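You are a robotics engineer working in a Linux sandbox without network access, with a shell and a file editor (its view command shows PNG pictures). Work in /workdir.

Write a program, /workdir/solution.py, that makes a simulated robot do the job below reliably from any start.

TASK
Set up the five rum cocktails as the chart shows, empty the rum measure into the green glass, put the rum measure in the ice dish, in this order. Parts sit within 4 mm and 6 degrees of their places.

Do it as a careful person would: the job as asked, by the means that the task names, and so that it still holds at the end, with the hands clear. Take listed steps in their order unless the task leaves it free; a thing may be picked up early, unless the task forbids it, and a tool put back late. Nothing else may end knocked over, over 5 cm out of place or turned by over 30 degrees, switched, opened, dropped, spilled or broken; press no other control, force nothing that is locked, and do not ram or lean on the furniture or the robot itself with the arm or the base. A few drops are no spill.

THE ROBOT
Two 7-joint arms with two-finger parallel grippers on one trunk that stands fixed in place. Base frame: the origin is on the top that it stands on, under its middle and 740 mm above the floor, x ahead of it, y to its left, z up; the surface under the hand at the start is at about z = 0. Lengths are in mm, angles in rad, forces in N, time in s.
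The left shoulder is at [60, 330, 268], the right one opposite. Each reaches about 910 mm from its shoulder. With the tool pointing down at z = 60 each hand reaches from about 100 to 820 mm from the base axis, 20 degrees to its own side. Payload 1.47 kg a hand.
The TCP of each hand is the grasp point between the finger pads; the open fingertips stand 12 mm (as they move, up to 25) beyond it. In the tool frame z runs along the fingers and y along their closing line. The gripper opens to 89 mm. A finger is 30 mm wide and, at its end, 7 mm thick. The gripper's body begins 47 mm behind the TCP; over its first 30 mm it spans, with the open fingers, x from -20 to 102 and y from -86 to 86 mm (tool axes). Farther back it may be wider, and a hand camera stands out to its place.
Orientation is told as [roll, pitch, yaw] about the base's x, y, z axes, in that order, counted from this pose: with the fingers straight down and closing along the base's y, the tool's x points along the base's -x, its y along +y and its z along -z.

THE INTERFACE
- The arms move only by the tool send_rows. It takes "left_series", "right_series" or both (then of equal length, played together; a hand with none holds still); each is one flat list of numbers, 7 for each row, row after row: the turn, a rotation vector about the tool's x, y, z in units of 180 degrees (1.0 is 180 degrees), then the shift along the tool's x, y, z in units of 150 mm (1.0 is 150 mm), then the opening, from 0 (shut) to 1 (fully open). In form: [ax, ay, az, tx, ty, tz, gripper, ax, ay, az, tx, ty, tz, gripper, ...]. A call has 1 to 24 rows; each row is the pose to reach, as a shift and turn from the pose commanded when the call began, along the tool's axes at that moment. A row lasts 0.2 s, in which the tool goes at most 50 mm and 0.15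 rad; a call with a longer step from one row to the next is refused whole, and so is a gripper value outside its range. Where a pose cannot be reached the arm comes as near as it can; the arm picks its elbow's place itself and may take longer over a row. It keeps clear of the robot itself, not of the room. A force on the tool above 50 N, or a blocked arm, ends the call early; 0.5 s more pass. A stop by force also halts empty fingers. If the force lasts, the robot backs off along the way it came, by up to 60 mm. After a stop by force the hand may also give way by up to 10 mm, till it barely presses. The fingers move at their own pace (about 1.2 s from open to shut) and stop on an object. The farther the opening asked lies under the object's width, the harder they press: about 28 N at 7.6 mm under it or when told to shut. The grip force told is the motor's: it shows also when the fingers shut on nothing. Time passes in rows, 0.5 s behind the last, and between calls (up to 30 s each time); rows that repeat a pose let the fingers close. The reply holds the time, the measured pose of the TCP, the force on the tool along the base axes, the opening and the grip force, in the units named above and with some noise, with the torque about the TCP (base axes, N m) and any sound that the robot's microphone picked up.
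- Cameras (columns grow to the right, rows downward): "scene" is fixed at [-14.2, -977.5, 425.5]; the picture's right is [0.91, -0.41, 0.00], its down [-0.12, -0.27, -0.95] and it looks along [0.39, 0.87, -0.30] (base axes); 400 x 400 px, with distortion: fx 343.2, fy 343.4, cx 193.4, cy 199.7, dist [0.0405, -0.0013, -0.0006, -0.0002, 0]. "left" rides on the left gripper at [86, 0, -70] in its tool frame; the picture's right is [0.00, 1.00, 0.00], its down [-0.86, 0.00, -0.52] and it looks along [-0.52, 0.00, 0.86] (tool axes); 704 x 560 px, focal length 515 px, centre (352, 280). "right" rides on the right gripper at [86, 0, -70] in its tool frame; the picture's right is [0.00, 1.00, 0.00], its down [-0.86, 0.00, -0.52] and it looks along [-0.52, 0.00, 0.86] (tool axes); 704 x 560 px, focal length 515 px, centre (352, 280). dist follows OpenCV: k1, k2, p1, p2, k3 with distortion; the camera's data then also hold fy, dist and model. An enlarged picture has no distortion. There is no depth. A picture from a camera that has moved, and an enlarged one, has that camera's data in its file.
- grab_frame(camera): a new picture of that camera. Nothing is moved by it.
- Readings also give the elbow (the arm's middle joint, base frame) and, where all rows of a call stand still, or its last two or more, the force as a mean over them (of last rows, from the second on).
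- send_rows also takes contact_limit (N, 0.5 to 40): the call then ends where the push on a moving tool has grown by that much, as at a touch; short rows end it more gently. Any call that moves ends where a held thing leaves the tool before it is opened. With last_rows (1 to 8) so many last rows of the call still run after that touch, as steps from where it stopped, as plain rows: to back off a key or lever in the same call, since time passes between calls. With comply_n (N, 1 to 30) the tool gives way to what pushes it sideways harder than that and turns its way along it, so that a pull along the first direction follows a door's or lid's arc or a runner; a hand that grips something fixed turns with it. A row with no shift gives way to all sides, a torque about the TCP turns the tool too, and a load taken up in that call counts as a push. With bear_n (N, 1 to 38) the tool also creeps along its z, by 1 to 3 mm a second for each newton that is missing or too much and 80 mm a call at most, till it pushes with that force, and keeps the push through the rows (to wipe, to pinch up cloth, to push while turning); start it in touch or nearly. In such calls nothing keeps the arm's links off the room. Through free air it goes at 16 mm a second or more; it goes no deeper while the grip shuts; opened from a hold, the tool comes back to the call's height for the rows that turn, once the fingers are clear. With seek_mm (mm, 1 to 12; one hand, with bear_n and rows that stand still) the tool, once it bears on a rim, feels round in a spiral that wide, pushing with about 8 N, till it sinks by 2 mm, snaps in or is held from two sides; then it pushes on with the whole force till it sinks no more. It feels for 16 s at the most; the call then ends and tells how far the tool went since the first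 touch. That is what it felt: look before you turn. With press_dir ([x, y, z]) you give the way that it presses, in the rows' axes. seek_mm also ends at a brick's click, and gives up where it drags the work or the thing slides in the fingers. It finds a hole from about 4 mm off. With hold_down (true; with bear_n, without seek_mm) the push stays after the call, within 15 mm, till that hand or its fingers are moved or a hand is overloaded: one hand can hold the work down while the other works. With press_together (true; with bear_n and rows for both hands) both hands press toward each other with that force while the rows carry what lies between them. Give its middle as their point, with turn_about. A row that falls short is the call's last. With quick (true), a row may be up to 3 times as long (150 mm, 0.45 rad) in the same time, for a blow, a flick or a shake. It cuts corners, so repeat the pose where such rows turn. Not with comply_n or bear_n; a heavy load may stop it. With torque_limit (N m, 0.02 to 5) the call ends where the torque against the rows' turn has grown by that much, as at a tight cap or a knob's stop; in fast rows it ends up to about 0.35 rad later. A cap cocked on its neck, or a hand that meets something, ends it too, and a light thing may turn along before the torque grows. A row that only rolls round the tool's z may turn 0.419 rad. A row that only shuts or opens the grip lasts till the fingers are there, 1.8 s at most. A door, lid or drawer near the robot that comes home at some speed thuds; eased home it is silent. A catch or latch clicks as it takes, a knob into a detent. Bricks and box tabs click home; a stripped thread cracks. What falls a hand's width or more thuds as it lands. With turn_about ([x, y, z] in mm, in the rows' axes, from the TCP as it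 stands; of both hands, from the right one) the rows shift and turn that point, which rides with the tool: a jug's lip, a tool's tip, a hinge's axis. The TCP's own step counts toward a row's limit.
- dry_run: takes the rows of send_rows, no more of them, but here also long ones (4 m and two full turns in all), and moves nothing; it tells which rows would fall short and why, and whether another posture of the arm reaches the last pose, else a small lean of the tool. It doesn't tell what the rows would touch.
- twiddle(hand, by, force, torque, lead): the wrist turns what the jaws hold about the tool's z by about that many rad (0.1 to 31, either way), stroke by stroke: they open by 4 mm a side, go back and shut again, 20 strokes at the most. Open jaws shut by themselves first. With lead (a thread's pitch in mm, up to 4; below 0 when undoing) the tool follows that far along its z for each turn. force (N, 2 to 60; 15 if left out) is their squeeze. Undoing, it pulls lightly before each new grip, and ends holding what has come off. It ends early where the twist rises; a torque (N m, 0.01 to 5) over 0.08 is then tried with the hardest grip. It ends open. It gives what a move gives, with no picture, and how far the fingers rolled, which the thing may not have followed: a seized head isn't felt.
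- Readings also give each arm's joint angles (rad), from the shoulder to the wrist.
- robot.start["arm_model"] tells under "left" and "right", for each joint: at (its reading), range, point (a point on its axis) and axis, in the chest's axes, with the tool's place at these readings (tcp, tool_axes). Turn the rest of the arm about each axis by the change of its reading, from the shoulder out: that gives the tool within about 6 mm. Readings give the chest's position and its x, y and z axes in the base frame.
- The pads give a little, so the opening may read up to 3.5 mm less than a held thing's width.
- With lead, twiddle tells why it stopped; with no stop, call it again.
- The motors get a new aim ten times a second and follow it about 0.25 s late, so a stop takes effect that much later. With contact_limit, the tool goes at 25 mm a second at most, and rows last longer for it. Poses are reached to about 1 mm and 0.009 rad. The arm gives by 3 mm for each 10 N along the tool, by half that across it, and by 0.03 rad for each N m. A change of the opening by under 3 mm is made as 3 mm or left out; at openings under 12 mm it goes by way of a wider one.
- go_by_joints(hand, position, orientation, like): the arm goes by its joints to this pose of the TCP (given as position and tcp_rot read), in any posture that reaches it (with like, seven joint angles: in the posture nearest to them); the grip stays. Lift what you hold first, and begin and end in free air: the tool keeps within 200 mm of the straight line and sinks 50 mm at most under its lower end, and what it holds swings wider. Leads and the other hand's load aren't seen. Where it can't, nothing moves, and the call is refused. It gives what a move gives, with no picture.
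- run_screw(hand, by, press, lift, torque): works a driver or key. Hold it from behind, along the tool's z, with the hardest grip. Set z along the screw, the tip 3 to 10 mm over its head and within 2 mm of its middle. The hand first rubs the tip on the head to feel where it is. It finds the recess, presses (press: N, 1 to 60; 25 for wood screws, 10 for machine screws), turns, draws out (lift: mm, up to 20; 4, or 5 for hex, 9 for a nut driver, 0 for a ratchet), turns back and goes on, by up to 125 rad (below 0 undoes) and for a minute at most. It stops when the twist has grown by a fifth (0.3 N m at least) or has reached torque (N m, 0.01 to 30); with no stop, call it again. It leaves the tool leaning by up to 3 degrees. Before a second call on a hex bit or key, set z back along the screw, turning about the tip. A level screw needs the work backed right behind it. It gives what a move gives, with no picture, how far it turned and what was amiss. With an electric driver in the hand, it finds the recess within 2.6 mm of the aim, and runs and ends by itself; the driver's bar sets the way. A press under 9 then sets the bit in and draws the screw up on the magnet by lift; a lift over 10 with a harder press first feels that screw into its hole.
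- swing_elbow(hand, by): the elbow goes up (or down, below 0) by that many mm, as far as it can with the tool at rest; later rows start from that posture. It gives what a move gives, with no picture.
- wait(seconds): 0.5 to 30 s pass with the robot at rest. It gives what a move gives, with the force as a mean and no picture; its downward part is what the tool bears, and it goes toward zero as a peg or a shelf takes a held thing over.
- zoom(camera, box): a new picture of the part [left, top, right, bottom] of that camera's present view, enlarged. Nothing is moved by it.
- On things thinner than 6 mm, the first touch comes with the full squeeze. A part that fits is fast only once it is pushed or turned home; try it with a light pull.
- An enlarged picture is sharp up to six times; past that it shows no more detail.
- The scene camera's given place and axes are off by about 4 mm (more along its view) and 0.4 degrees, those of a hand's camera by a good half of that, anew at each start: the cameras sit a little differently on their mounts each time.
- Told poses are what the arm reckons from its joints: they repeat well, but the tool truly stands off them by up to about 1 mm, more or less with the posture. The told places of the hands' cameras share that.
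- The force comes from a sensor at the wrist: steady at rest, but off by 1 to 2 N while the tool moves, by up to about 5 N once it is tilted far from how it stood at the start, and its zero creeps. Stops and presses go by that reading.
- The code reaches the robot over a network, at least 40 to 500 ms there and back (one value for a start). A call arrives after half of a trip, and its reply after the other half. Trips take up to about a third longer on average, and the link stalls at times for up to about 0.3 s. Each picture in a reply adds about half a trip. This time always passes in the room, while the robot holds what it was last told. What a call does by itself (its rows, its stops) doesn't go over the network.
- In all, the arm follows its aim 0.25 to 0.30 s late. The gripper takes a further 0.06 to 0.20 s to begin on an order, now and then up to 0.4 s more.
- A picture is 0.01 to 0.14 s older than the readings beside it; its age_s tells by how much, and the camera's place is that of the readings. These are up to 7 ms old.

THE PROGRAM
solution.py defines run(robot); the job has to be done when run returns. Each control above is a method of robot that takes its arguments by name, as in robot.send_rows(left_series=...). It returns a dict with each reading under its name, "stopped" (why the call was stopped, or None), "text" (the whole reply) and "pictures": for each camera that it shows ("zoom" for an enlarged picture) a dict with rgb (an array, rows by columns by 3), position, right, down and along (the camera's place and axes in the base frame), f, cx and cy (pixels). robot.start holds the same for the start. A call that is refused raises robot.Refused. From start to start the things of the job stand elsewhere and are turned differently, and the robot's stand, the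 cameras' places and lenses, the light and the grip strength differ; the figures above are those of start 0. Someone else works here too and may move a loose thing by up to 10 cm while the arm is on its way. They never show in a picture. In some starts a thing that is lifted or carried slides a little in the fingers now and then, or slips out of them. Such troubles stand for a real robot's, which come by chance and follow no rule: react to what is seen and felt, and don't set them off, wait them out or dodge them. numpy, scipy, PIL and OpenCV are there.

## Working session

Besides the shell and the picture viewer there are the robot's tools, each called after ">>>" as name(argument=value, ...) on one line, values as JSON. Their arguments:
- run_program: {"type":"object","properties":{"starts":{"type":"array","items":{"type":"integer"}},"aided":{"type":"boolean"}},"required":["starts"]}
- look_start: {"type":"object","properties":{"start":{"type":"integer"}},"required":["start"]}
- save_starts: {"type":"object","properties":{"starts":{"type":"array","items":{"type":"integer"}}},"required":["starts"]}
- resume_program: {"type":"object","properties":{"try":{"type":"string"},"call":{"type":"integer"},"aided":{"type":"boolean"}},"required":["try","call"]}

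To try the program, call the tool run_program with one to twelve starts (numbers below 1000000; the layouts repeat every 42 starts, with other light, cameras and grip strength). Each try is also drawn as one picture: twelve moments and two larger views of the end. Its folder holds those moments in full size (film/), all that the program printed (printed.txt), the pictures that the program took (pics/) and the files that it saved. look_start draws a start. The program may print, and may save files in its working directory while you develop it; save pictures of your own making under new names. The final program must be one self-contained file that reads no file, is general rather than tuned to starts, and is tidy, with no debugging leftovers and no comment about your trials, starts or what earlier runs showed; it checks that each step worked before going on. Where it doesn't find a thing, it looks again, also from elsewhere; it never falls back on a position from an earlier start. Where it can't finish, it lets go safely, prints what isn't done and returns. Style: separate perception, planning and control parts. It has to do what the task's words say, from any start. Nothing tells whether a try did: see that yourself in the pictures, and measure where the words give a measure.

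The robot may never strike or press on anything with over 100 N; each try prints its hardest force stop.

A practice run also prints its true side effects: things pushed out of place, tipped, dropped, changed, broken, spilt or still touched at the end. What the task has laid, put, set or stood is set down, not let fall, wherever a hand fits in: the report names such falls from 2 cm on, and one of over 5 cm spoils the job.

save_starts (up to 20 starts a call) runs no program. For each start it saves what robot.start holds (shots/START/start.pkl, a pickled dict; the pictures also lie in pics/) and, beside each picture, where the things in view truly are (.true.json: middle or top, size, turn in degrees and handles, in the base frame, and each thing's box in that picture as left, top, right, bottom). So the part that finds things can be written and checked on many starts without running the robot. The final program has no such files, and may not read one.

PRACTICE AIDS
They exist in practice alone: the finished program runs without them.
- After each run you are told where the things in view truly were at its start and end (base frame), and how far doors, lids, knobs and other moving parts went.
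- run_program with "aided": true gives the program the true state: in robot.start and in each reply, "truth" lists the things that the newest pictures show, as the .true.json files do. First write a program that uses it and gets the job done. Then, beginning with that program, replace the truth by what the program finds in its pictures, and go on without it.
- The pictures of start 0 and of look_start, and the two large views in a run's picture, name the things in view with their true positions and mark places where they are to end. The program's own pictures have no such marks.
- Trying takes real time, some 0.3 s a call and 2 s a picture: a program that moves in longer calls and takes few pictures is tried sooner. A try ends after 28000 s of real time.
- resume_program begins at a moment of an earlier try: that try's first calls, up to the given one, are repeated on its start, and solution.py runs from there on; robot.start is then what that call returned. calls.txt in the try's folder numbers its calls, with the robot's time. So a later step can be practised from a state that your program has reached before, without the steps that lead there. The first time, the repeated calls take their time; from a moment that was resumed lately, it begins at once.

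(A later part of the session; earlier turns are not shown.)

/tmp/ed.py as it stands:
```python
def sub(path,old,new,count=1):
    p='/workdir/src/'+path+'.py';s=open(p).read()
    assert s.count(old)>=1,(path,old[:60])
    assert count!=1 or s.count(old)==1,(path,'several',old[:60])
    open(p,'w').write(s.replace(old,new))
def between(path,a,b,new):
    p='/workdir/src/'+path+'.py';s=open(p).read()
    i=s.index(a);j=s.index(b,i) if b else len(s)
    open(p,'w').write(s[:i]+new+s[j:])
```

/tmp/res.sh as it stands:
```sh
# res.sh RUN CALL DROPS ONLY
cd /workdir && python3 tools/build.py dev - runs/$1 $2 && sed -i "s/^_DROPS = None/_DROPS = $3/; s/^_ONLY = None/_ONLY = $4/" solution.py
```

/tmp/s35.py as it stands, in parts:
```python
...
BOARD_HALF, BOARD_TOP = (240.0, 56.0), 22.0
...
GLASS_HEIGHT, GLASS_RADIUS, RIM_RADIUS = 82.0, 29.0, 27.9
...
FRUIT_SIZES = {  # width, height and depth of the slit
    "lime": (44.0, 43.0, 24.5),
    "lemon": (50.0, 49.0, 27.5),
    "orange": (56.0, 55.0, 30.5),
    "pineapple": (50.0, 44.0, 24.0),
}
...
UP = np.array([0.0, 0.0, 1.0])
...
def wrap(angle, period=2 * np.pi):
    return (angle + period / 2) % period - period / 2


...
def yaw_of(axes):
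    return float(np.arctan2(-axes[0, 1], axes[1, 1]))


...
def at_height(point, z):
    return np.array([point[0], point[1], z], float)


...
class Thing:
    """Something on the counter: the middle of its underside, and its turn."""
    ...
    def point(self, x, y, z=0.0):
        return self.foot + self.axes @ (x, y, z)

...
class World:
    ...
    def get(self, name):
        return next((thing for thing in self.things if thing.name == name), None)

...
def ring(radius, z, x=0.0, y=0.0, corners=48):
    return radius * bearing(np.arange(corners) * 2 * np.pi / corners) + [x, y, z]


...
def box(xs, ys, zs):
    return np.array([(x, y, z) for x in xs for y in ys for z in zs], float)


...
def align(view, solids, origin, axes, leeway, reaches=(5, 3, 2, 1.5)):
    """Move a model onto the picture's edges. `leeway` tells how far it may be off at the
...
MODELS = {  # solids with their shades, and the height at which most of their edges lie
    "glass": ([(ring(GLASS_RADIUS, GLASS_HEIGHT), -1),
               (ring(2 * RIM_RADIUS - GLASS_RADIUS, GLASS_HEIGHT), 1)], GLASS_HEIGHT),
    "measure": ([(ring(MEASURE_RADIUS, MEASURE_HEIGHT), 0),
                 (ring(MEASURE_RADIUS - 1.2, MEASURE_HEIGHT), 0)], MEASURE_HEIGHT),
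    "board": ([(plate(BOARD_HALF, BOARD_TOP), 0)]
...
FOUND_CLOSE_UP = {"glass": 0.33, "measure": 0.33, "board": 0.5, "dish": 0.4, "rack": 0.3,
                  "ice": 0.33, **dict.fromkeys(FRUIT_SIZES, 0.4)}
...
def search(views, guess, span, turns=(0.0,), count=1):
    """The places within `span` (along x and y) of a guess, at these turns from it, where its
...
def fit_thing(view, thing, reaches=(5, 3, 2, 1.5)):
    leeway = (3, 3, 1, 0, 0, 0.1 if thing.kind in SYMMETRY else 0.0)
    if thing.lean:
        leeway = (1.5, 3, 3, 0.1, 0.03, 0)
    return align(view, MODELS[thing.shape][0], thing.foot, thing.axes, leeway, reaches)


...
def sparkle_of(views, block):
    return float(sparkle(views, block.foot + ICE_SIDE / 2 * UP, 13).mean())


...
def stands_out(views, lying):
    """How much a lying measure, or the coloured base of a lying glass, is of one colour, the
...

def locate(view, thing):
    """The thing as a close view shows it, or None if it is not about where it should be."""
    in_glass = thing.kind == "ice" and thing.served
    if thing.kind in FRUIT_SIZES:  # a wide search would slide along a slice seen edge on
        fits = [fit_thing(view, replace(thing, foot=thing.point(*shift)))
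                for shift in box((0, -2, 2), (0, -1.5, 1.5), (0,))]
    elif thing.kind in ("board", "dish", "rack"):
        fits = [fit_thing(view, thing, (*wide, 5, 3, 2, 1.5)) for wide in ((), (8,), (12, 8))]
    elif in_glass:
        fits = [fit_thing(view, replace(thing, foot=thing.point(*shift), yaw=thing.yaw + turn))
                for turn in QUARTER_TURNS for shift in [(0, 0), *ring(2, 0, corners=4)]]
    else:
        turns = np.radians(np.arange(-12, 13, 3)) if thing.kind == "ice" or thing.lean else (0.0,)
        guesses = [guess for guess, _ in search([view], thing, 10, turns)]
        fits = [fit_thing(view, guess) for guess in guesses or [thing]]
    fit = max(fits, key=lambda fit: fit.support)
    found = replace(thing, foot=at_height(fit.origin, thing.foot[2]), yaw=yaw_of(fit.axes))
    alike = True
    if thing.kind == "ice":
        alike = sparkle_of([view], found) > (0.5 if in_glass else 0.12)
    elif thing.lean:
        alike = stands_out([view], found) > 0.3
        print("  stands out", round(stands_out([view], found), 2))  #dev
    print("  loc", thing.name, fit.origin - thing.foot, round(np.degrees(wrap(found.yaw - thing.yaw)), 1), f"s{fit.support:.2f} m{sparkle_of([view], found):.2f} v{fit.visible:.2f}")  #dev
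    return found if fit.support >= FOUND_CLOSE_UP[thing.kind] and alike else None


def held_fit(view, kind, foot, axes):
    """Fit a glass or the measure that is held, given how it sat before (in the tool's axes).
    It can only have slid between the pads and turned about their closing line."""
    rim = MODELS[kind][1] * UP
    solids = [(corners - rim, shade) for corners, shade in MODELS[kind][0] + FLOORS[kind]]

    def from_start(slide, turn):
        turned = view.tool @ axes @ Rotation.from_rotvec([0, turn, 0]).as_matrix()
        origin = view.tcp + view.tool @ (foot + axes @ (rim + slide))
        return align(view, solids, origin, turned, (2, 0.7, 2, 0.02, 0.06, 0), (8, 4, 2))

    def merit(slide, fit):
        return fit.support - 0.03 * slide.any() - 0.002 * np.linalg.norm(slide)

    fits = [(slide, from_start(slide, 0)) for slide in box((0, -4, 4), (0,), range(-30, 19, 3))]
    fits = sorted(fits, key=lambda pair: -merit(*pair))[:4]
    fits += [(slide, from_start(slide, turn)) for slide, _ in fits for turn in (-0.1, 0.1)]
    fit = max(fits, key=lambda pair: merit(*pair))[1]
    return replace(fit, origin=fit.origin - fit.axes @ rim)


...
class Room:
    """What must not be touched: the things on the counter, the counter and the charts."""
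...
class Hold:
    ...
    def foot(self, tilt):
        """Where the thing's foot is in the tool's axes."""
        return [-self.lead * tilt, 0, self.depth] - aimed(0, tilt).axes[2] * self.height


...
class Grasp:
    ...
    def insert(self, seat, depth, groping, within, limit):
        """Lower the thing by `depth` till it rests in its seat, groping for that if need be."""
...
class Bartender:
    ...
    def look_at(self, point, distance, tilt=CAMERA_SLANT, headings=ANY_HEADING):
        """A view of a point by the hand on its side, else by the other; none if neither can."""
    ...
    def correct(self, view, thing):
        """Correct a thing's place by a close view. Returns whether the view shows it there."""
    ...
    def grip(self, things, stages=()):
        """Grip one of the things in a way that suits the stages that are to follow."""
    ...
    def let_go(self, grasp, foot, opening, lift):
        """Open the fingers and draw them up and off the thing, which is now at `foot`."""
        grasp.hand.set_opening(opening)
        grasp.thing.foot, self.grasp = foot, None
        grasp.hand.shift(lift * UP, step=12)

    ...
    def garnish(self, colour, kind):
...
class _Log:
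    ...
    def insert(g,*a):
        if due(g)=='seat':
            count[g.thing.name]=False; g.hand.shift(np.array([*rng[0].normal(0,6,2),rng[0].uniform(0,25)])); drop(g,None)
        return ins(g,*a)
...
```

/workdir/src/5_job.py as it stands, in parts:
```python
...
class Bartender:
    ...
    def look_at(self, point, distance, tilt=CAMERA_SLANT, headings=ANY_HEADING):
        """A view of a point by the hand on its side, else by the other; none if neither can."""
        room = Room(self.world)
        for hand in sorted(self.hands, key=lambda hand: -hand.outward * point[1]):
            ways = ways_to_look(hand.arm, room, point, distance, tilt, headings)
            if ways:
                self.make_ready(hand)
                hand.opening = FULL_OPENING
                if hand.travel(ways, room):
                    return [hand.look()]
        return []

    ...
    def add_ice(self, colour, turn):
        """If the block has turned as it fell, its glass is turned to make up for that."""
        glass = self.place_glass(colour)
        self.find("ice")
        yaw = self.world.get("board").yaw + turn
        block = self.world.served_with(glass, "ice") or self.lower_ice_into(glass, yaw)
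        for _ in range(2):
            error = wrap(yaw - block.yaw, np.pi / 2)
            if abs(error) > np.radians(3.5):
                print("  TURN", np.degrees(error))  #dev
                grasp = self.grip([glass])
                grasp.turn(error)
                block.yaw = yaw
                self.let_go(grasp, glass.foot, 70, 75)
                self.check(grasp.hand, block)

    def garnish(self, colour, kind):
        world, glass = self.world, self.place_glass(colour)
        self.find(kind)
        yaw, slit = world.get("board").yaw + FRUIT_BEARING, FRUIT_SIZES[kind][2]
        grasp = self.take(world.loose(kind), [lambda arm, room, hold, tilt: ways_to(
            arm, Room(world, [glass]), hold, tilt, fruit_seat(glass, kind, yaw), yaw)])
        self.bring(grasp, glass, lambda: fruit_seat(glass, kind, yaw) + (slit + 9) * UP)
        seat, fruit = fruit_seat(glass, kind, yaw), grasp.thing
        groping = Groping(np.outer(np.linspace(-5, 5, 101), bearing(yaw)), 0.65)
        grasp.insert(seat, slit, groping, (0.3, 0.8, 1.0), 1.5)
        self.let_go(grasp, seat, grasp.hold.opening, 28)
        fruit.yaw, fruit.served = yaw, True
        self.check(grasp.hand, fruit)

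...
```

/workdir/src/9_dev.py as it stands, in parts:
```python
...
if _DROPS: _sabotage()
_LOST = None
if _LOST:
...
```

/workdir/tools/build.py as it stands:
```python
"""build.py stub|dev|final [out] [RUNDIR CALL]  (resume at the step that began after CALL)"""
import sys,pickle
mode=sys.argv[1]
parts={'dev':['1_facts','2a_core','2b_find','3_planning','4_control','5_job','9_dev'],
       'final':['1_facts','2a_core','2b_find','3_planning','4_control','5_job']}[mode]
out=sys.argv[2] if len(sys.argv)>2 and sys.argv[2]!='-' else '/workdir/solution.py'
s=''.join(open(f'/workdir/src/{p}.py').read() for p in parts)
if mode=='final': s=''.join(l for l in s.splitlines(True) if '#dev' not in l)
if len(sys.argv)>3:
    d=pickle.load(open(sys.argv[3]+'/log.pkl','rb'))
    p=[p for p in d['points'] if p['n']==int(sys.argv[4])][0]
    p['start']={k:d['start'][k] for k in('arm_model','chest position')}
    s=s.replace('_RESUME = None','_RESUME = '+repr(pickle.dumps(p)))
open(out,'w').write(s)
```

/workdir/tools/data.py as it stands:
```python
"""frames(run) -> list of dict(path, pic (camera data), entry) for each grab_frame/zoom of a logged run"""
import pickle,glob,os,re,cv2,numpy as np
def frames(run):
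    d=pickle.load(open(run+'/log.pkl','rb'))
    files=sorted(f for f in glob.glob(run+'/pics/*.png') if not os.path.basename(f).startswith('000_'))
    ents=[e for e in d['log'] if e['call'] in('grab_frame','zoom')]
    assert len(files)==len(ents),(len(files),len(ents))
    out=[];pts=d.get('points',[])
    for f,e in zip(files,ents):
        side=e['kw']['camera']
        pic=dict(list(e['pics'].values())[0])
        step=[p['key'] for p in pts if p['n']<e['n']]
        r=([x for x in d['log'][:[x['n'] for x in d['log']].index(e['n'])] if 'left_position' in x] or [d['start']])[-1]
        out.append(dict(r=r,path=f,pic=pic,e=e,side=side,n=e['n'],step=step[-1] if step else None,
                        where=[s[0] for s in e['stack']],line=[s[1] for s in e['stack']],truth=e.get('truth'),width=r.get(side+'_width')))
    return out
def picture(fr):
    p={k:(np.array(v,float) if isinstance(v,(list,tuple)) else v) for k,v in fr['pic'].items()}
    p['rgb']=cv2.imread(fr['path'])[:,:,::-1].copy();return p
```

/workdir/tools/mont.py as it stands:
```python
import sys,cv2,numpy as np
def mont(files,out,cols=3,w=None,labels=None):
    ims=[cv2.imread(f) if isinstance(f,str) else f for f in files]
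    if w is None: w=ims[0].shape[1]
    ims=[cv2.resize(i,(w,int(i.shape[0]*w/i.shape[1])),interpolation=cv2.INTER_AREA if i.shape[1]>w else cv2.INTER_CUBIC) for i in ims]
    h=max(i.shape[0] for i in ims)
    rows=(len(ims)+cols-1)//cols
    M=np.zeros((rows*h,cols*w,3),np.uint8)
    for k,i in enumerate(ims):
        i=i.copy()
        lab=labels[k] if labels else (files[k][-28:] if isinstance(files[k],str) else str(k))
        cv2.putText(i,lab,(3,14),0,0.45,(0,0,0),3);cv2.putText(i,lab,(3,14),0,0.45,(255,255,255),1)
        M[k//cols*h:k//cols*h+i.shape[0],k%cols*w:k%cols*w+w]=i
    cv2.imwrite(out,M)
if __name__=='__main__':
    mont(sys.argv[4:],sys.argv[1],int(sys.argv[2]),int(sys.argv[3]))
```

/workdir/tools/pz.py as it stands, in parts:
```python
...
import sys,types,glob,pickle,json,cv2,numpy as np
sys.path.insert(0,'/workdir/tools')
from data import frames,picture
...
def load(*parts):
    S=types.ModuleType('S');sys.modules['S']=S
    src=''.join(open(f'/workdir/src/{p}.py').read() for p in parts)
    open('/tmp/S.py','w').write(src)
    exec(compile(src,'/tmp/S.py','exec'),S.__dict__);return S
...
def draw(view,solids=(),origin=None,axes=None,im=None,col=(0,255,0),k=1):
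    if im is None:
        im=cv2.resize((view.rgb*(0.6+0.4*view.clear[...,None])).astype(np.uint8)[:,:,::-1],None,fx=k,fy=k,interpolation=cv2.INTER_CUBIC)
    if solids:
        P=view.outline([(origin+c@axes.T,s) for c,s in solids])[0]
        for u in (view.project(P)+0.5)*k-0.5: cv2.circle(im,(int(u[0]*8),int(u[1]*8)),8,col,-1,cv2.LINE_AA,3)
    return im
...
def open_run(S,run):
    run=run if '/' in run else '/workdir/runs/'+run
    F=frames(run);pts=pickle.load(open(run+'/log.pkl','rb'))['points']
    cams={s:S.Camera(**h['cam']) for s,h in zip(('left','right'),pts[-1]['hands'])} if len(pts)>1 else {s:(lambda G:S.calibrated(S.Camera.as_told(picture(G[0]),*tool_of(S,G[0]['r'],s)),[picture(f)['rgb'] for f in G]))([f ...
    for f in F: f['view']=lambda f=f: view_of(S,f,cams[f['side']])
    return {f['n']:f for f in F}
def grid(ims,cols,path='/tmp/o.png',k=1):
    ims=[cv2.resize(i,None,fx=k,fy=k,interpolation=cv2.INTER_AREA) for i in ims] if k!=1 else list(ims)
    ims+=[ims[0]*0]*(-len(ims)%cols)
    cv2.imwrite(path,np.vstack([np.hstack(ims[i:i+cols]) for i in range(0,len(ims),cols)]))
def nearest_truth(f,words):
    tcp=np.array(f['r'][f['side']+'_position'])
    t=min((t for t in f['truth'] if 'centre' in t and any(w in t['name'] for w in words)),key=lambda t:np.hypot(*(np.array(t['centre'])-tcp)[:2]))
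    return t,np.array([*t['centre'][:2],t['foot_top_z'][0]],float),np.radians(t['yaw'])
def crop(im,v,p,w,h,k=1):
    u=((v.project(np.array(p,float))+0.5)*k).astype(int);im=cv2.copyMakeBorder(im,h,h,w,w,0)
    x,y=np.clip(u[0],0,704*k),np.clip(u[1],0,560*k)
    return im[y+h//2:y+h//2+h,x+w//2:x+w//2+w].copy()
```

>>> resume_program(try="033_start30", call=212, aided=true)

```text
start 30: the program ran to its end; ended at 917 s after 396 calls; force stops 0; side effects: none; picture: runs/035_start30/film.png
truly, at the start (base frame, mm): tasting board middle [224.0, 100.0, 11.0], turned 90.0 degrees; green glass middle [350.0, -73.0, 41.0], turned 80.0 degrees; lime wheel middle [402.0, -215.0, 27.0], turned -94.0 degrees; blue glass middle [488.0, 293.0, 41.0], turned 16.0 degrees; ice block middle [158.0, 464.0, 20.0], turned -166.0 degrees; lime wheel middle [334.0, -210.0, 27.0], turned -94.0 degrees; orange glass middle [415.0, 60.0, 41.0], turned -155.0 degrees; ice block middle [232.0, 422.0, 20.0], turned -159.0 degrees; orange wheel middle [470.0, -220.0, 33.0], turned -94.0 degrees; yellow glass middle [473.0, -67.0, 41.0], turned 61.0 degrees; pineapple wedge middle [368.0, -212.0, 27.0], turned -94.0 degrees; red glass middle [352.0, 317.0, 41.0], turned 43.0 degrees; lemon wheel middle [436.0, -217.0, 30.0], turned -94.0 degrees; rum measure middle [423.0, 463.0, 28.0], turned -116.0 degrees; dish top [195.0, 443.0, 4.0], turned -164.0 degrees; leaflet middle [637.0, -39.0, 133.0], turned -87.0 degrees
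truly, at the end (base frame, mm): tasting board middle [224.0, 100.0, 11.0], turned 90.0 degrees; green glass middle [213.0, -85.0, 54.0], turned 95.0 degrees; ice block middle [272.0, 278.0, 38.0], turned 134.0 degrees; lime wheel middle [402.0, -215.0, 27.0], turned -94.0 degrees; blue glass middle [212.0, 8.0, 54.0], turned 92.0 degrees; ice block middle [212.0, 6.0, 43.0], turned 115.0 degrees; lime wheel middle [334.0, -210.0, 27.0], turned -94.0 degrees; orange glass middle [212.0, 100.0, 54.0], turned -124.0 degrees; ice block middle [213.0, -87.0, 43.0], turned 91.0 degrees; orange wheel middle [470.0, -220.0, 33.0], turned -94.0 degrees; yellow glass middle [212.0, 191.0, 54.0], turned 1.0 degrees; pineapple wedge middle [368.0, -212.0, 27.0], turned -94.0 degrees; red glass middle [211.0, 284.0, 54.0], turned 87.0 degrees; lemon wheel middle [436.0, -217.0, 30.0], turned -94.0 degrees; rum measure middle [423.0, 463.0, 28.0], turned -116.0 degrees; dish top [195.0, 443.0, 4.0], turned -164.0 degrees
[266] Trouble: the ice is not where it was.
[286] Trouble: the ice is not where it was.
[388] Trouble: the ice is not where it was.
[581] Not done: put ice into the orange glass; put the lime on the green glass; put the lime on the blue glass; put the orange on the orange glass; put the pineapple on the yellow glass; put the lemon
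```

```bash
cd /workdir && head -30 runs/035_start30/log.txt | grep -v "found\|cand" | cut -c1-190
```

```text
[185] == add_ice green
[195]   stray [([114.0, 444.0, 0.0], 0.14), ([277.0, 282.0, 22.0], 0.08), ([257.0, 409.0, 4.0], 0.06), ([163.0, 382.0, 4.0], 0.05)]
[201]   loc ice [ 1.61 -4.05  0.06] -5.1 s0.09 m0.05 v1.00
[204]   loc ice [-4.4   3.46  0.01] -11.0 s0.19 m0.16 v1.00
[210]   loc ice [-5.6  -3.09  0.09] -3.8 s0.59 m0.73 v1.00
[212] plan left -0.25 1.92
[216]   loc dish [1.09 2.64 0.03] -0.1 s0.92 m0.06 v0.66
[216]   loc ice [-1.29 -0.55 -0.13] 5.2 s0.59 m0.59 v1.00
[218]   loc ice [-1.08 -0.09 -0.89] -0.3 s0.58 m0.46 v1.00
[227]   loc green glass [-1.22 -0.67  0.34] 0.0 s0.73 m0.36 v1.00
[229]   loc green glass [0.19 0.07 0.45] 0.0 s0.70 m0.17 v0.72
[234]   loc ice [-0.02 -2.08  0.11] 2.5 s0.46 m0.56 v1.00
[234] == add_ice blue
[237] plan left -0.45 1.7
[241]   out of sight dish
[241]   loc ice [-0.31 -1.42  0.2 ] 4.7 s0.66 m0.33 v0.53
[243]   loc ice [-1.2   0.13 -0.41] -0.5 s0.53 m0.43 v1.00
[252]   loc blue glass [-0.65 -0.67  0.27] 0.0 s0.69 m0.15 v1.00
[254]   loc blue glass [-0.09  0.27  0.23] 0.0 s0.69 m0.24 v0.72
[259]   loc ice [ 0.36 -2.12 -0.42] -1.1 s0.53 m0.62 v1.00
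[259] == add_ice orange
[262] plan left -0.65 1.03
[266]   loc ice [ 1.02 -1.5  -0.01] -0.3 s0.66 m0.01 v0.30
[266] Trouble: the ice is not where it was.
[269]   ice peaks [0.06, 0.02, 0.02, 0.01]
[275]   ice peaks [0.09, 0.03, 0.03, 0.02]
```

```bash
cd /workdir && grep "found" runs/035_start30/log.txt | head -2 | grep -o "^\[[0-9]*\]\|ice [-0-9 ]*" | tr '\n' ' '; cat > /tmp/v2.py <<'EOF'
import sys,glob,cv2,numpy as np
sys.path.insert(0,'/workdir/tools')
from pz import grid
# v2.py scale cols run:idx ...
ims=[]
for a in sys.argv[3:]:
    r,i=a.split(':');f=sorted(glob.glob(f'/workdir/runs/{r}/pics/*_[lr]*.png'))
    f=[x for x in f if not x.split('/')[-1].startswith('000')][int(i)];ims.append(cv2.putText(cv2.imread(f),f.split('/')[-1],(10,30),0,1,(0,0,255),2))
grid(ims,int(sys.argv[2]),k=float(sys.argv[1]))
EOF
python3 /tmp/v2.py 0.55 3 035_start30:0 035_start30:3 035_start30:4 035_start30:5 034_start35:0 034_start35:1
```

```text
[189] ice 158 462 10 ice 233 420 16 [195] ice 158 462 10 ice 233 420 16 
```

View /tmp/o.png

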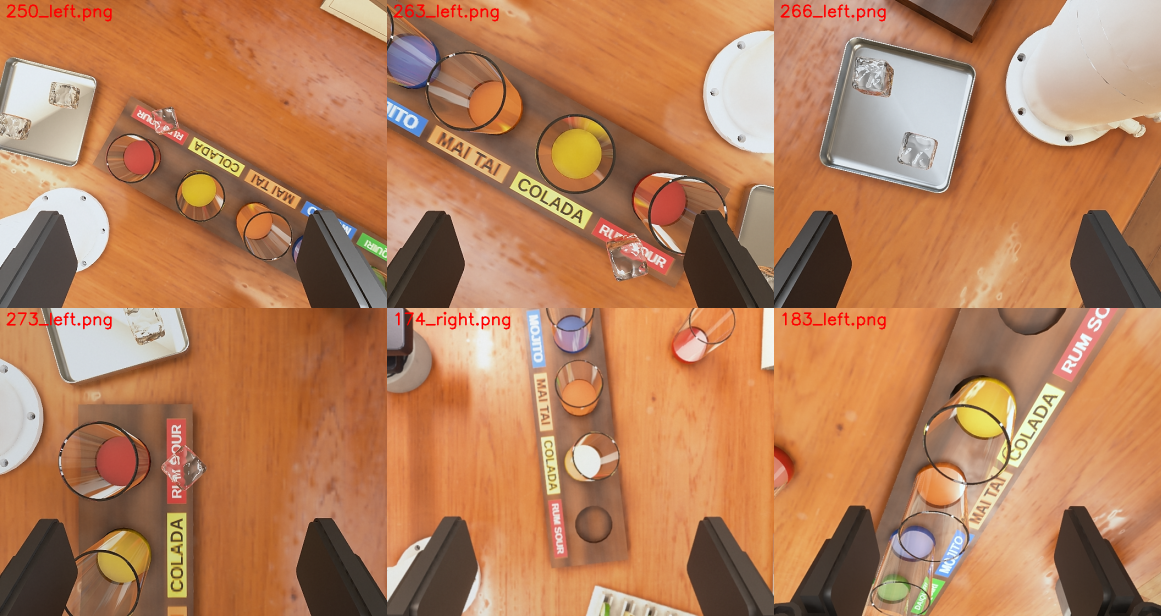

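```bash
cd /workdir && python3 - <<'EOF'
import pickle,glob,numpy as np
np.set_printoptions(precision=0,suppress=True)
for r in sorted(glob.glob('runs/0*')):
    try: L=pickle.load(open(r+'/log.pkl','rb'))['log']
    except Exception: continue
    for i,e in enumerate(L):
        if e.get('stopped') and 'left the tool' in e['stopped']:
            side='left' if 'left_series' in e['kw'] else 'right'
            j=max(k for k in range(i) if any(s[0]=='close' for s in L[k].get('stack',[]))) if e.get('stack') else i
            print(r,e['n'],[s[0] for s in e.get('stack',[])][-6:],'dt',round(e['time']-L[j]['time'],1),np.array(L[j][side+'_position']),np.array(e[side+'_position']),e[side+'_width'])
EOF
sed -n '/\[116\] STOP/,/== place_glass blue/p' runs/033_start31/log.txt | grep -v "found\|cand" | cut -c1-150 | head -30; sed -n '/DROP green/,/\[116\] STOP/p' runs/033_start31/log.txt | grep -v "found\|cand" | cut -c1-150
```

```text
runs/027_start15 119 ['place_glass', 'bring', 'go_on', 'travel', 'follow', 'send'] dt 7.2 [496.   8.  63.] [275.  -5. 190.] 50.4
runs/027_start33 442 ['add_rum', 'bring', 'go_on', 'travel', 'follow', 'send'] dt 42.6 [506. 115.  40.] [316. 182. 194.] 35.2
runs/031_start15 118 ['bring', 'go_on', 'go_on', 'travel', 'follow', 'send'] dt 6.8 [497.   7.  62.] [272.  -6. 190.] 50.4
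runs/033_start31 116 ['attempt', 'place_glass', 'take', 'rise', 'follow', 'send'] dt 3.2 [ 349. -225.   62.] [ 348. -224.  191.] 46.8
[116] STOP stopped in row 5 (left hand): the held thing left the tool; the commanded pose is now the measured one
[116] Trouble: stopped in row 5 (left hand): the held thing left the tool; the commanded pose is now the measured one.
[125] unmoved green glass [23.04 25.16  0.  ] 0.1
[131] unmoved green glass [-25.12  23.92   0.  ] 0.04
[131]   on top [ 562.95 -261.42    0.  ] 0.15
[131]   on top [ 144.97 -306.18    0.  ] 0.03
[131]   on top [234.67   5.67  22.  ] 0.06
[131]   on top [293.56   5.87   0.  ] 0.05
[131]   lying [([439.0, -160.0, 27.0], np.float64(0.33)), ([383.0, -199.0, 27.0], np.float64(0.26)), ([448.0, -173.0, 27.0], np.float64(0.12)), ([426.
[137]   stands out 0.92
[137]   loc green glass [-1.49 -1.13 -1.11] 0.1 s0.47 m0.46 v1.00
[138] plan right 1.4 1.31
[142]   stands out 0.97
[142]   loc green glass [-1.34 -0.85 -1.09] 0.6 s0.49 m0.44 v1.00
[144]   stands out 0.78
[144]   loc green glass [ 0.57 -0.94 -0.99] 0.8 s0.48 m0.37 v1.00
[150]   held [-0.37  0.    0.06] -0.4 s0.50
[159]   loc green glass [-0.68 -0.84  0.66] 0.0 s0.74 m0.01 v0.67
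[166] plan left -0.3 2.08
[170]   loc green glass [-0.13 -0.44  0.55] 0.0 s0.74 m0.37 v1.00
[172]   loc green glass [0.1  0.51 0.06] 0.0 s0.48 m0.21 v1.00
[181]   held [ 1.49  0.   -2.27] 0.9 s0.46
[182]   out of sight board
[184]   loc board [ 0.34  1.01 -0.36] -0.0 s0.65 m0.00 v0.10
[185]   held [ 1.46  0.   -2.29] 0.9 s0.50
[189]   insert [0. 0. 0.] [-0.09 -0.21  2.5 ] [-0.2 -0.1 -1.2]
[192]   loc green glass [ 0.39 -0.29  0.55] 0.0 s0.63 m0.24 v1.00
[192] == place_glass blue
[51] DROP green glass [ 211.42 -225.17  128.6 ]
[51] Trouble: practice drop.
[60] unmoved green glass [-24.4    2.75   0.  ] 0.12
[66] unmoved green glass [-2.46 19.49  0.  ] 0.1
[66]   on top [ 48.56 -40.06   0.  ] 0.09
[66]   on top [ 37.97 -59.01   0.  ] 0.08
[66]   on top [ 58.21 -27.27   0.  ] 0.02
[66]   on top [ 37.53 -35.69   0.  ] 0.12
[66]   lying [([382.0, -220.0, 27.0], np.float64(0.5)), ([373.0, -232.0, 27.0], np.float64(0.18)), ([391.0, -204.0, 27.0], np.float64(0.1)), ([391.0, 
[72]   stands out 0.94
[72]   loc green glass [-0.12 -0.46 -1.67] -0.6 s0.47 m0.43 v1.00
[76] plan right 1.1 2.41
[80]   stands out 0.94
[80]   loc green glass [-0.83  0.76 -0.37] 0.4 s0.57 m0.46 v0.77
[82]   stands out 0.64
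[82]   loc green glass [-0.39 -0.02  0.03] 0.2 s0.52 m0.14 v1.00
[88]   held [0.28 0.   0.33] 0.1 s0.56
[97]   loc green glass [ 0.15 -0.36  0.79] 0.0 s0.64 m0.03 v0.75
[104] plan left -0.3 2.08
[108]   loc green glass [-1.2  -0.19  0.31] 0.0 s0.72 m0.33 v1.00
[110]   loc green glass [-0.11 -0.04  0.29] 0.0 s0.49 m0.26 v1.00
[116] STOP stopped in row 5 (left hand): the held thing left the tool; the commanded pose is now the measured one
```

```bash
cd /workdir && cat > /tmp/m5.py <<'EOF'
import sys;sys.path.insert(0,'/tmp')
from ed import *
between('2b_find','def locate(view','def held_fit','''def close_fits(view, thing):
    """Fits of a thing to a close view, from the starts that suit it."""
    if thing.kind in FRUIT_SIZES:  # a wide search would slide along a slice seen edge on
        return [fit_thing(view, replace(thing, foot=thing.point(*shift)))
                for shift in box((0, -2, 2), (0, -1.5, 1.5), (0,))]
    if thing.kind in ("board", "dish", "rack"):
        return [fit_thing(view, thing, (*wide, 5, 3, 2, 1.5)) for wide in ((), (8,), (12, 8))]
    if thing.kind == "ice" and thing.served:
        return [fit_thing(view, replace(thing, foot=thing.point(*shift), yaw=thing.yaw + turn))
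                for turn in QUARTER_TURNS for shift in [(0, 0), *ring(2, 0, corners=4)]]
    turns = np.radians(np.arange(-12, 13, 3)) if thing.kind == "ice" or thing.lean else (0.0,)
    guesses = [guess for guess, _ in search([view], thing, 10, turns)] or [thing]
    if thing.shape == "glass" and thing.foot[2] == BOARD_TOP:  # it may lean on a well's edge
        rim = [(corners - GLASS_HEIGHT * UP, shade) for corners, shade in MODELS["glass"][0]]
        return [align(view, rim, guess.point(0, 0, GLASS_HEIGHT), guess.axes,
                      (3, 3, 4, 0.1, 0.1, 0), (12, 8, 5, 3, 2)) for guess in (thing, *guesses)]
    return [fit_thing(view, guess) for guess in guesses]


def locate(view, thing):
    """The thing as a close view shows it, or None if it is not about where it should be."""
    fit = max(close_fits(view, thing), key=lambda fit: fit.support)
    found = replace(thing, foot=at_height(fit.origin, thing.foot[2]), yaw=yaw_of(fit.axes))
    alike = True
    if thing.kind == "ice" and (thing.served or fit.visible > 0.6):
        alike = sparkle_of([view], found) > (0.5 if thing.served else 0.12)
    elif thing.lean:
        alike = stands_out([view], found) > 0.3
        print("  stands out", round(stands_out([view], found), 2))  #dev
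    print("  loc", thing.name, fit.origin - thing.foot, round(np.degrees(wrap(found.yaw - thing.yaw)), 1), f"s{fit.support:.2f} m{sparkle_of([view], found):.2f} v{fit.visible:.2f}")  #dev
    return found if fit.support >= FOUND_CLOSE_UP[thing.kind] and alike else None


''')
EOF
python3 /tmp/m5.py;  sh /tmp/res.sh 033_start35 117 '{"x":0}' '["place_glass"]' && sed -i 's/^_LOST = None/_LOST = ("yellow glass",(275.8,-159.2),(483,-292))/' solution.py && cp solution.py /tmp/s35.py; sh /tmp/res.sh 033_start30 185 '{"x":0}' '["add_ice"]' && sed -i 's/^_LOST = None/_LOST = ("ice",(249.7,225.7),(217,478))/' solution.py && cp solution.py /tmp/s30.py; cp /tmp/s35.py solution.py
```

```text
(no output)
```

>>> resume_program(try="033_start35", call=143, aided=true)

```text
start 35: the program ran to its end; ended at 320 s after 62 calls; force stops 0; side effects: none; picture: runs/036_start35/film.png
truly, at the start (base frame, mm): tasting board middle [261.0, -65.0, 11.0], turned -84.0 degrees; green glass middle [407.0, -182.0, 41.0], turned 161.0 degrees; lime wheel middle [371.0, -401.0, 27.0], turned -107.0 degrees; blue glass middle [477.0, 101.0, 41.0], turned -3.0 degrees; lime wheel middle [306.0, -381.0, 27.0], turned -107.0 degrees; orange glass middle [502.0, -160.0, 41.0], turned 167.0 degrees; orange wheel middle [436.0, -421.0, 33.0], turned -107.0 degrees; yellow glass middle [483.0, -292.0, 41.0], turned -7.0 degrees; pineapple wedge middle [338.0, -391.0, 27.0], turned -107.0 degrees; red glass middle [438.0, 17.0, 41.0], turned -100.0 degrees; lemon wheel middle [403.0, -411.0, 30.0], turned -107.0 degrees; rum measure middle [452.0, 334.0, 28.0], turned -154.0 degrees; recipe chart middle [654.0, 189.0, 133.0], turned -93.0 degrees
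truly, at the end (base frame, mm): tasting board middle [263.0, -64.0, 11.0], turned -83.0 degrees; green glass middle [253.0, 120.0, 54.0], turned -168.0 degrees; lime wheel middle [371.0, -401.0, 27.0], turned -107.0 degrees; blue glass middle [265.0, 28.0, 54.0], turned 13.0 degrees; lime wheel middle [306.0, -381.0, 27.0], turned -107.0 degrees; orange glass middle [275.0, -63.0, 54.0], turned 77.0 degrees; orange wheel middle [436.0, -421.0, 33.0], turned -107.0 degrees; yellow glass middle [284.0, -155.0, 54.0], turned -105.0 degrees; pineapple wedge middle [338.0, -391.0, 27.0], turned -107.0 degrees; red glass middle [297.0, -245.0, 54.0], turned -130.0 degrees; lemon wheel middle [403.0, -411.0, 30.0], turned -107.0 degrees; rum measure middle [452.0, 334.0, 28.0], turned -154.0 degrees; garnish rack middle [371.0, -401.0, 9.0], turned -107.0 degrees; leaflet middle [661.0, -314.0, 133.0], turned -91.0 degrees
[179] All done.
```

```bash
cd /workdir && cp /tmp/s30.py solution.py; head -20 runs/036_start35/log.txt | grep -v "found\|cand" | cut -c1-150
```

```text
[117] == place_glass yellow
[121] unmoved yellow glass [17.83 10.16  0.  ] 0.49
[125] plan left 0.0 2.46
[129]   loc yellow glass [-0.52 -1.14 76.72] 0.6 s0.80 m0.52 v1.00
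[131]   loc yellow glass [-0.06  0.06 76.85] 0.6 s0.80 m0.55 v1.00
[140]   held [ 0.32  0.   -5.67] 0.5 s0.46
[140]   SLID
[141]   loc board [0.89 0.09 0.46] 0.4 s0.80 m0.00 v0.30
[143]   loc board [0.21 0.16 0.37] 0.0 s0.71 m0.00 v0.26
[144]   held [ 0.3   0.   -0.31] 0.0 s0.49
[148]   insert [0. 0. 0.] [-0.39 -0.09  1.32] [ 0.2  0.2 -1.1]
[151]   loc yellow glass [-1.72 -0.8   0.5 ] 0.0 s0.87 m0.39 v1.00
[151] == place_glass red
[154] plan left 0.0 2.36
[158]   loc red glass [ 0.02 -0.18  0.67] 0.0 s0.81 m0.32 v1.00
[160]   loc red glass [ 0.32 -0.31  0.68] 0.0 s0.82 m0.52 v1.00
[169]   held [ 1.79  0.   -0.39] 0.3 s0.49
[170]   loc board [0.22 0.03 0.07] -0.0 s0.79 m0.00 v0.31
[172]   loc board [-0.46 -0.02  0.32] 0.1 s0.70 m0.00 v0.24
```

>>> resume_program(try="033_start30", call=212, aided=true)

```text
start 30: the program ran to its end; ended at 563 s after 135 calls; force stops 0; side effects: none; picture: runs/037_start30/film.png
truly, at the start (base frame, mm): tasting board middle [224.0, 100.0, 11.0], turned 90.0 degrees; green glass middle [350.0, -73.0, 41.0], turned 80.0 degrees; lime wheel middle [402.0, -215.0, 27.0], turned -94.0 degrees; blue glass middle [488.0, 293.0, 41.0], turned 16.0 degrees; ice block middle [158.0, 464.0, 20.0], turned -166.0 degrees; lime wheel middle [334.0, -210.0, 27.0], turned -94.0 degrees; orange glass middle [415.0, 60.0, 41.0], turned -155.0 degrees; ice block middle [232.0, 422.0, 20.0], turned -159.0 degrees; orange wheel middle [470.0, -220.0, 33.0], turned -94.0 degrees; yellow glass middle [473.0, -67.0, 41.0], turned 61.0 degrees; pineapple wedge middle [368.0, -212.0, 27.0], turned -94.0 degrees; red glass middle [352.0, 317.0, 41.0], turned 43.0 degrees; lemon wheel middle [436.0, -217.0, 30.0], turned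 -94.0 degrees; rum measure middle [423.0, 463.0, 28.0], turned -116.0 degrees; dish top [195.0, 443.0, 4.0], turned -164.0 degrees; leaflet middle [637.0, -39.0, 133.0], turned -87.0 degrees
truly, at the end (base frame, mm): tasting board middle [224.0, 100.0, 11.0], turned 90.0 degrees; green glass middle [213.0, -85.0, 54.0], turned 95.0 degrees; ice block middle [212.0, 101.0, 43.0], turned 47.0 degrees; lime wheel middle [402.0, -215.0, 27.0], turned -94.0 degrees; blue glass middle [212.0, 7.0, 54.0], turned 92.0 degrees; ice block middle [211.0, 7.0, 43.0], turned 120.0 degrees; lime wheel middle [334.0, -210.0, 27.0], turned -94.0 degrees; orange glass middle [213.0, 100.0, 54.0], turned -125.0 degrees; ice block middle [212.0, -86.0, 43.0], turned 91.0 degrees; orange wheel middle [470.0, -220.0, 33.0], turned -94.0 degrees; yellow glass middle [212.0, 191.0, 54.0], turned 1.0 degrees; red glass middle [211.0, 284.0, 54.0], turned 87.0 degrees; lemon wheel middle [436.0, -217.0, 30.0], turned -94.0 degrees; rum measure middle [423.0, 463.0, 28.0], turned -116.0 degrees; dish top [195.0, 443.0, 4.0], turned -164.0 degrees; ice dish middle [195.0, 443.0, 7.0], turned -164.0 degrees
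[320] All done.
```

```bash
cd /workdir && sed -n '/add_ice orange/,$p' runs/037_start30/log.txt | grep -v "found\|cand" | head -16| cut -c1-150
```

```text
[259] == add_ice orange
[266] plan right 0.0 1.69
[270]   loc ice [ 1.12 -0.73 -0.08] -0.9 s0.43 m0.72 v1.00
[272]   loc ice [-0.54  0.06 -0.28] -0.1 s0.50 m0.70 v1.00
[281]   loc orange glass [-0.28 -0.27  0.58] 0.0 s0.81 m0.30 v0.69
[283]   loc orange glass [0.1  0.13 0.79] 0.0 s0.81 m0.32 v0.62
[288]   loc ice [-0.94  1.08 -0.12] -4.3 s0.50 m0.69 v1.00
[288]   TURN 4.300233024450646
[290] plan right 0.0 2.36
[294]   loc orange glass [-0.09 -0.1   0.9 ] 0.0 s0.77 m0.67 v1.00
[296]   loc orange glass [0.26 0.5  0.93] 0.0 s0.75 m0.66 v1.00
[304]   loc ice [-0.02 -0.17 -0.04] 4.3 s0.41 m0.70 v1.00
[304]   TURN -4.32414231068582
[306] plan right 0.0 2.36
[310]   loc orange glass [ 0.22 -0.56  1.14] 0.0 s0.76 m0.67 v1.00
[312]   loc orange glass [0.07 0.23 0.78] 0.0 s0.74 m0.61 v1.00
```

```bash
cd /workdir && cat > /tmp/i1.py <<'EOF'
import sys;sys.path.insert(0,'/workdir/tools')
from pz import *
from multiprocessing import Pool
S=load('1_facts','2a_core','2b_find');S.print=lambda *a:0
def cases():
    out=[]
    for run in sorted(glob.glob('/workdir/runs/033*')+glob.glob('/workdir/runs/038*')+glob.glob('/workdir/runs/039*')):
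        F=open_run(S,run)
        for n,f in F.items():
            if 'check' in f['where'] and 'add_ice' in f['where']: out.append((run,n))
    return out
def job(a):
    F=open_run(S,a[0]);f=F[a[1]];v=f['view']()
    t,foot,yaw=nearest_truth(f,['ice block']);g=nearest_truth(f,['glass'])[1]
    th=S.Thing('ice',g+S.GLASS_FLOOR*S.UP,0.3,served=True)
    fits=sorted(S.close_fits(v,th),key=lambda f:-f.support)
    e=[np.degrees(S.wrap(S.yaw_of(x.axes)-yaw,np.pi/2)) for x in fits]
    st=(v.eye-foot);ang=np.degrees(np.arccos(st[2]/np.linalg.norm(st)))
    im=crop(draw(v,S.MODELS['ice'][0],fits[0].origin,fits[0].axes,k=2),v,foot+15*S.UP,330,330,2)
    return f"{a[0][-11:]} {a[1]} ang {ang:.0f} d {np.linalg.norm(st):.0f} "+' '.join(f'{x:.1f}/{y.support:.2f}' for x,y in list(zip(e,fits))[:30:5]),im
if __name__=='__main__':
    with Pool(2) as P: R=P.map(job,cases())
    print(*[r[0] for r in R],sep='\n');grid([r[1] for r in R][:12],4,k=0.8)
EOF
python3 /tmp/i1.py; grep "loc ice" runs/037_start30/log.txt | sed -n '4,20p'
```

```text
033_start24 206 ang 15 d 239 -0.6/0.51 0.9/0.48 1.4/0.46 -9.5/0.32 21.7/0.29 14.1/0.28
033_start24 235 ang 29 d 216 0.7/0.48 0.5/0.46 13.9/0.38 14.4/0.36 -18.0/0.33 -18.9/0.32
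033_start24 260 ang 34 d 205 2.5/0.54 -0.3/0.52 -44.3/0.34 10.5/0.32 -6.2/0.30 44.3/0.29
033_start31 345 ang 29 d 215 1.1/0.44 3.0/0.40 3.5/0.37 2.2/0.33 -9.0/0.29 -22.2/0.25
033_start31 376 ang 15 d 238 -0.5/0.49 1.6/0.46 -0.9/0.39 -5.8/0.34 7.6/0.32 -28.3/0.30
033_start31 404 ang 34 d 202 2.2/0.41 -7.1/0.35 -1.3/0.31 -13.9/0.28 42.8/0.27 -21.9/0.25
033_start32 328 ang 22 d 228 0.9/0.41 2.4/0.40 -2.2/0.35 17.6/0.30 -3.2/0.28 10.9/0.27
033_start32 353 ang 28 d 217 1.5/0.44 -8.8/0.40 -4.5/0.36 6.1/0.33 -8.6/0.31 -22.9/0.30
033_start32 378 ang 34 d 206 1.0/0.55 1.7/0.54 3.3/0.49 -12.6/0.35 6.3/0.33 -25.6/0.31
033_start32 394 ang 24 d 213 0.3/0.39 -0.6/0.38 -2.9/0.34 9.8/0.27 16.1/0.26 -8.9/0.24
033_start34 353 ang 23 d 226 1.6/0.45 2.6/0.41 -11.3/0.30 -0.8/0.27 -36.3/0.23 21.6/0.22
033_start34 378 ang 29 d 216 0.2/0.48 -4.2/0.38 5.7/0.35 -25.1/0.29 -5.0/0.27 -12.1/0.27
033_start34 403 ang 22 d 227 -0.1/0.46 0.8/0.43 -5.7/0.30 13.4/0.28 -26.1/0.25 20.8/0.24
[216]   loc ice [-0.11  0.01 -0.12] 5.0 s0.56 m0.56 v1.00
[218]   loc ice [-1.02 -0.08 -0.69] -0.6 s0.55 m0.44 v1.00
[234]   loc ice [-0.31 -2.31  0.59] 0.8 s0.49 m0.58 v1.00
[241]   loc ice [ 1.04 -0.43 -0.08] 3.9 s0.61 m0.30 v0.52
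[243]   loc ice [-1.39 -0.43 -0.61] 0.4 s0.58 m0.41 v1.00
[259]   loc ice [-1.11 -1.08 -0.43] 2.5 s0.58 m0.59 v1.00
[270]   loc ice [ 1.12 -0.73 -0.08] -0.9 s0.43 m0.72 v1.00
[272]   loc ice [-0.54  0.06 -0.28] -0.1 s0.50 m0.70 v1.00
[288]   loc ice [-0.94  1.08 -0.12] -4.3 s0.50 m0.69 v1.00
[304]   loc ice [-0.02 -0.17 -0.04] 4.3 s0.41 m0.70 v1.00
[320]   loc ice [ 1.39  0.18 -0.02] -2.7 s0.43 m0.71 v1.00
```

View /tmp/o.png

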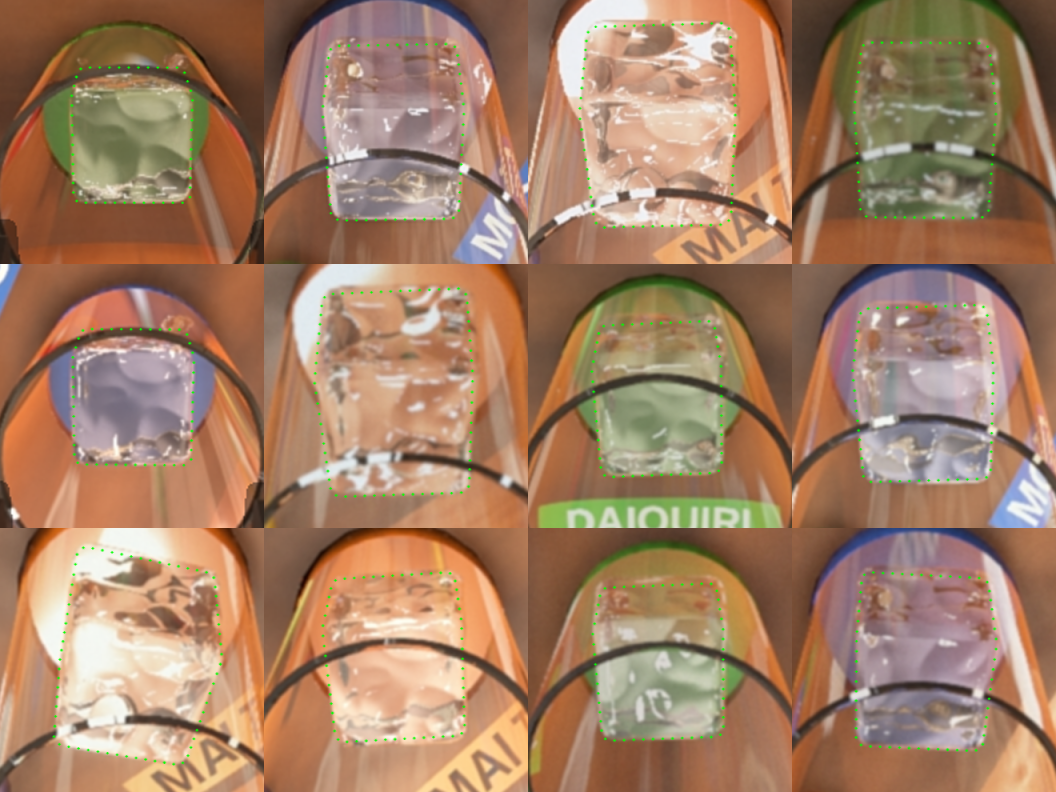

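```bash
cd /workdir && cat > /tmp/m6.py <<'EOF'
import sys;sys.path.insert(0,'/tmp')
from ed import *
sub('5_job','''        """A view of a point by the hand on its side, else by the other; none if neither can."""
        room = Room(self.world)
        for hand in sorted(self.hands, key=lambda hand: -hand.outward * point[1]):
''','''        """A view of a point by the hand on its side, else by the other; none if neither can.
        For a close view, the hand that is already over the counter comes first."""
        room, close = Room(self.world), distance < 300
        for hand in sorted(self.hands, key=lambda h: (close and h.parked, -h.outward * point[1])):
''')
between('5_job','''        for _ in range(2):
            error = wrap(yaw - block.yaw''','    def garnish(self','''        for _ in range(2):
            for view in self.look_at(glass.foot + GLASS_HEIGHT * UP, 210):
                self.correct(view, block)
            error = wrap(yaw - block.yaw, np.pi / 2)
            if abs(error) < np.radians(3):
                break
            print("  TURN", np.degrees(error))  #dev
            grasp = self.grip([glass])
            grasp.turn(error)
            block.yaw = yaw
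            self.let_go(grasp, glass.foot, 70, 75)

''')
EOF
python3 /tmp/m6.py; python3 tools/build.py dev
```

```text
(no output)
```

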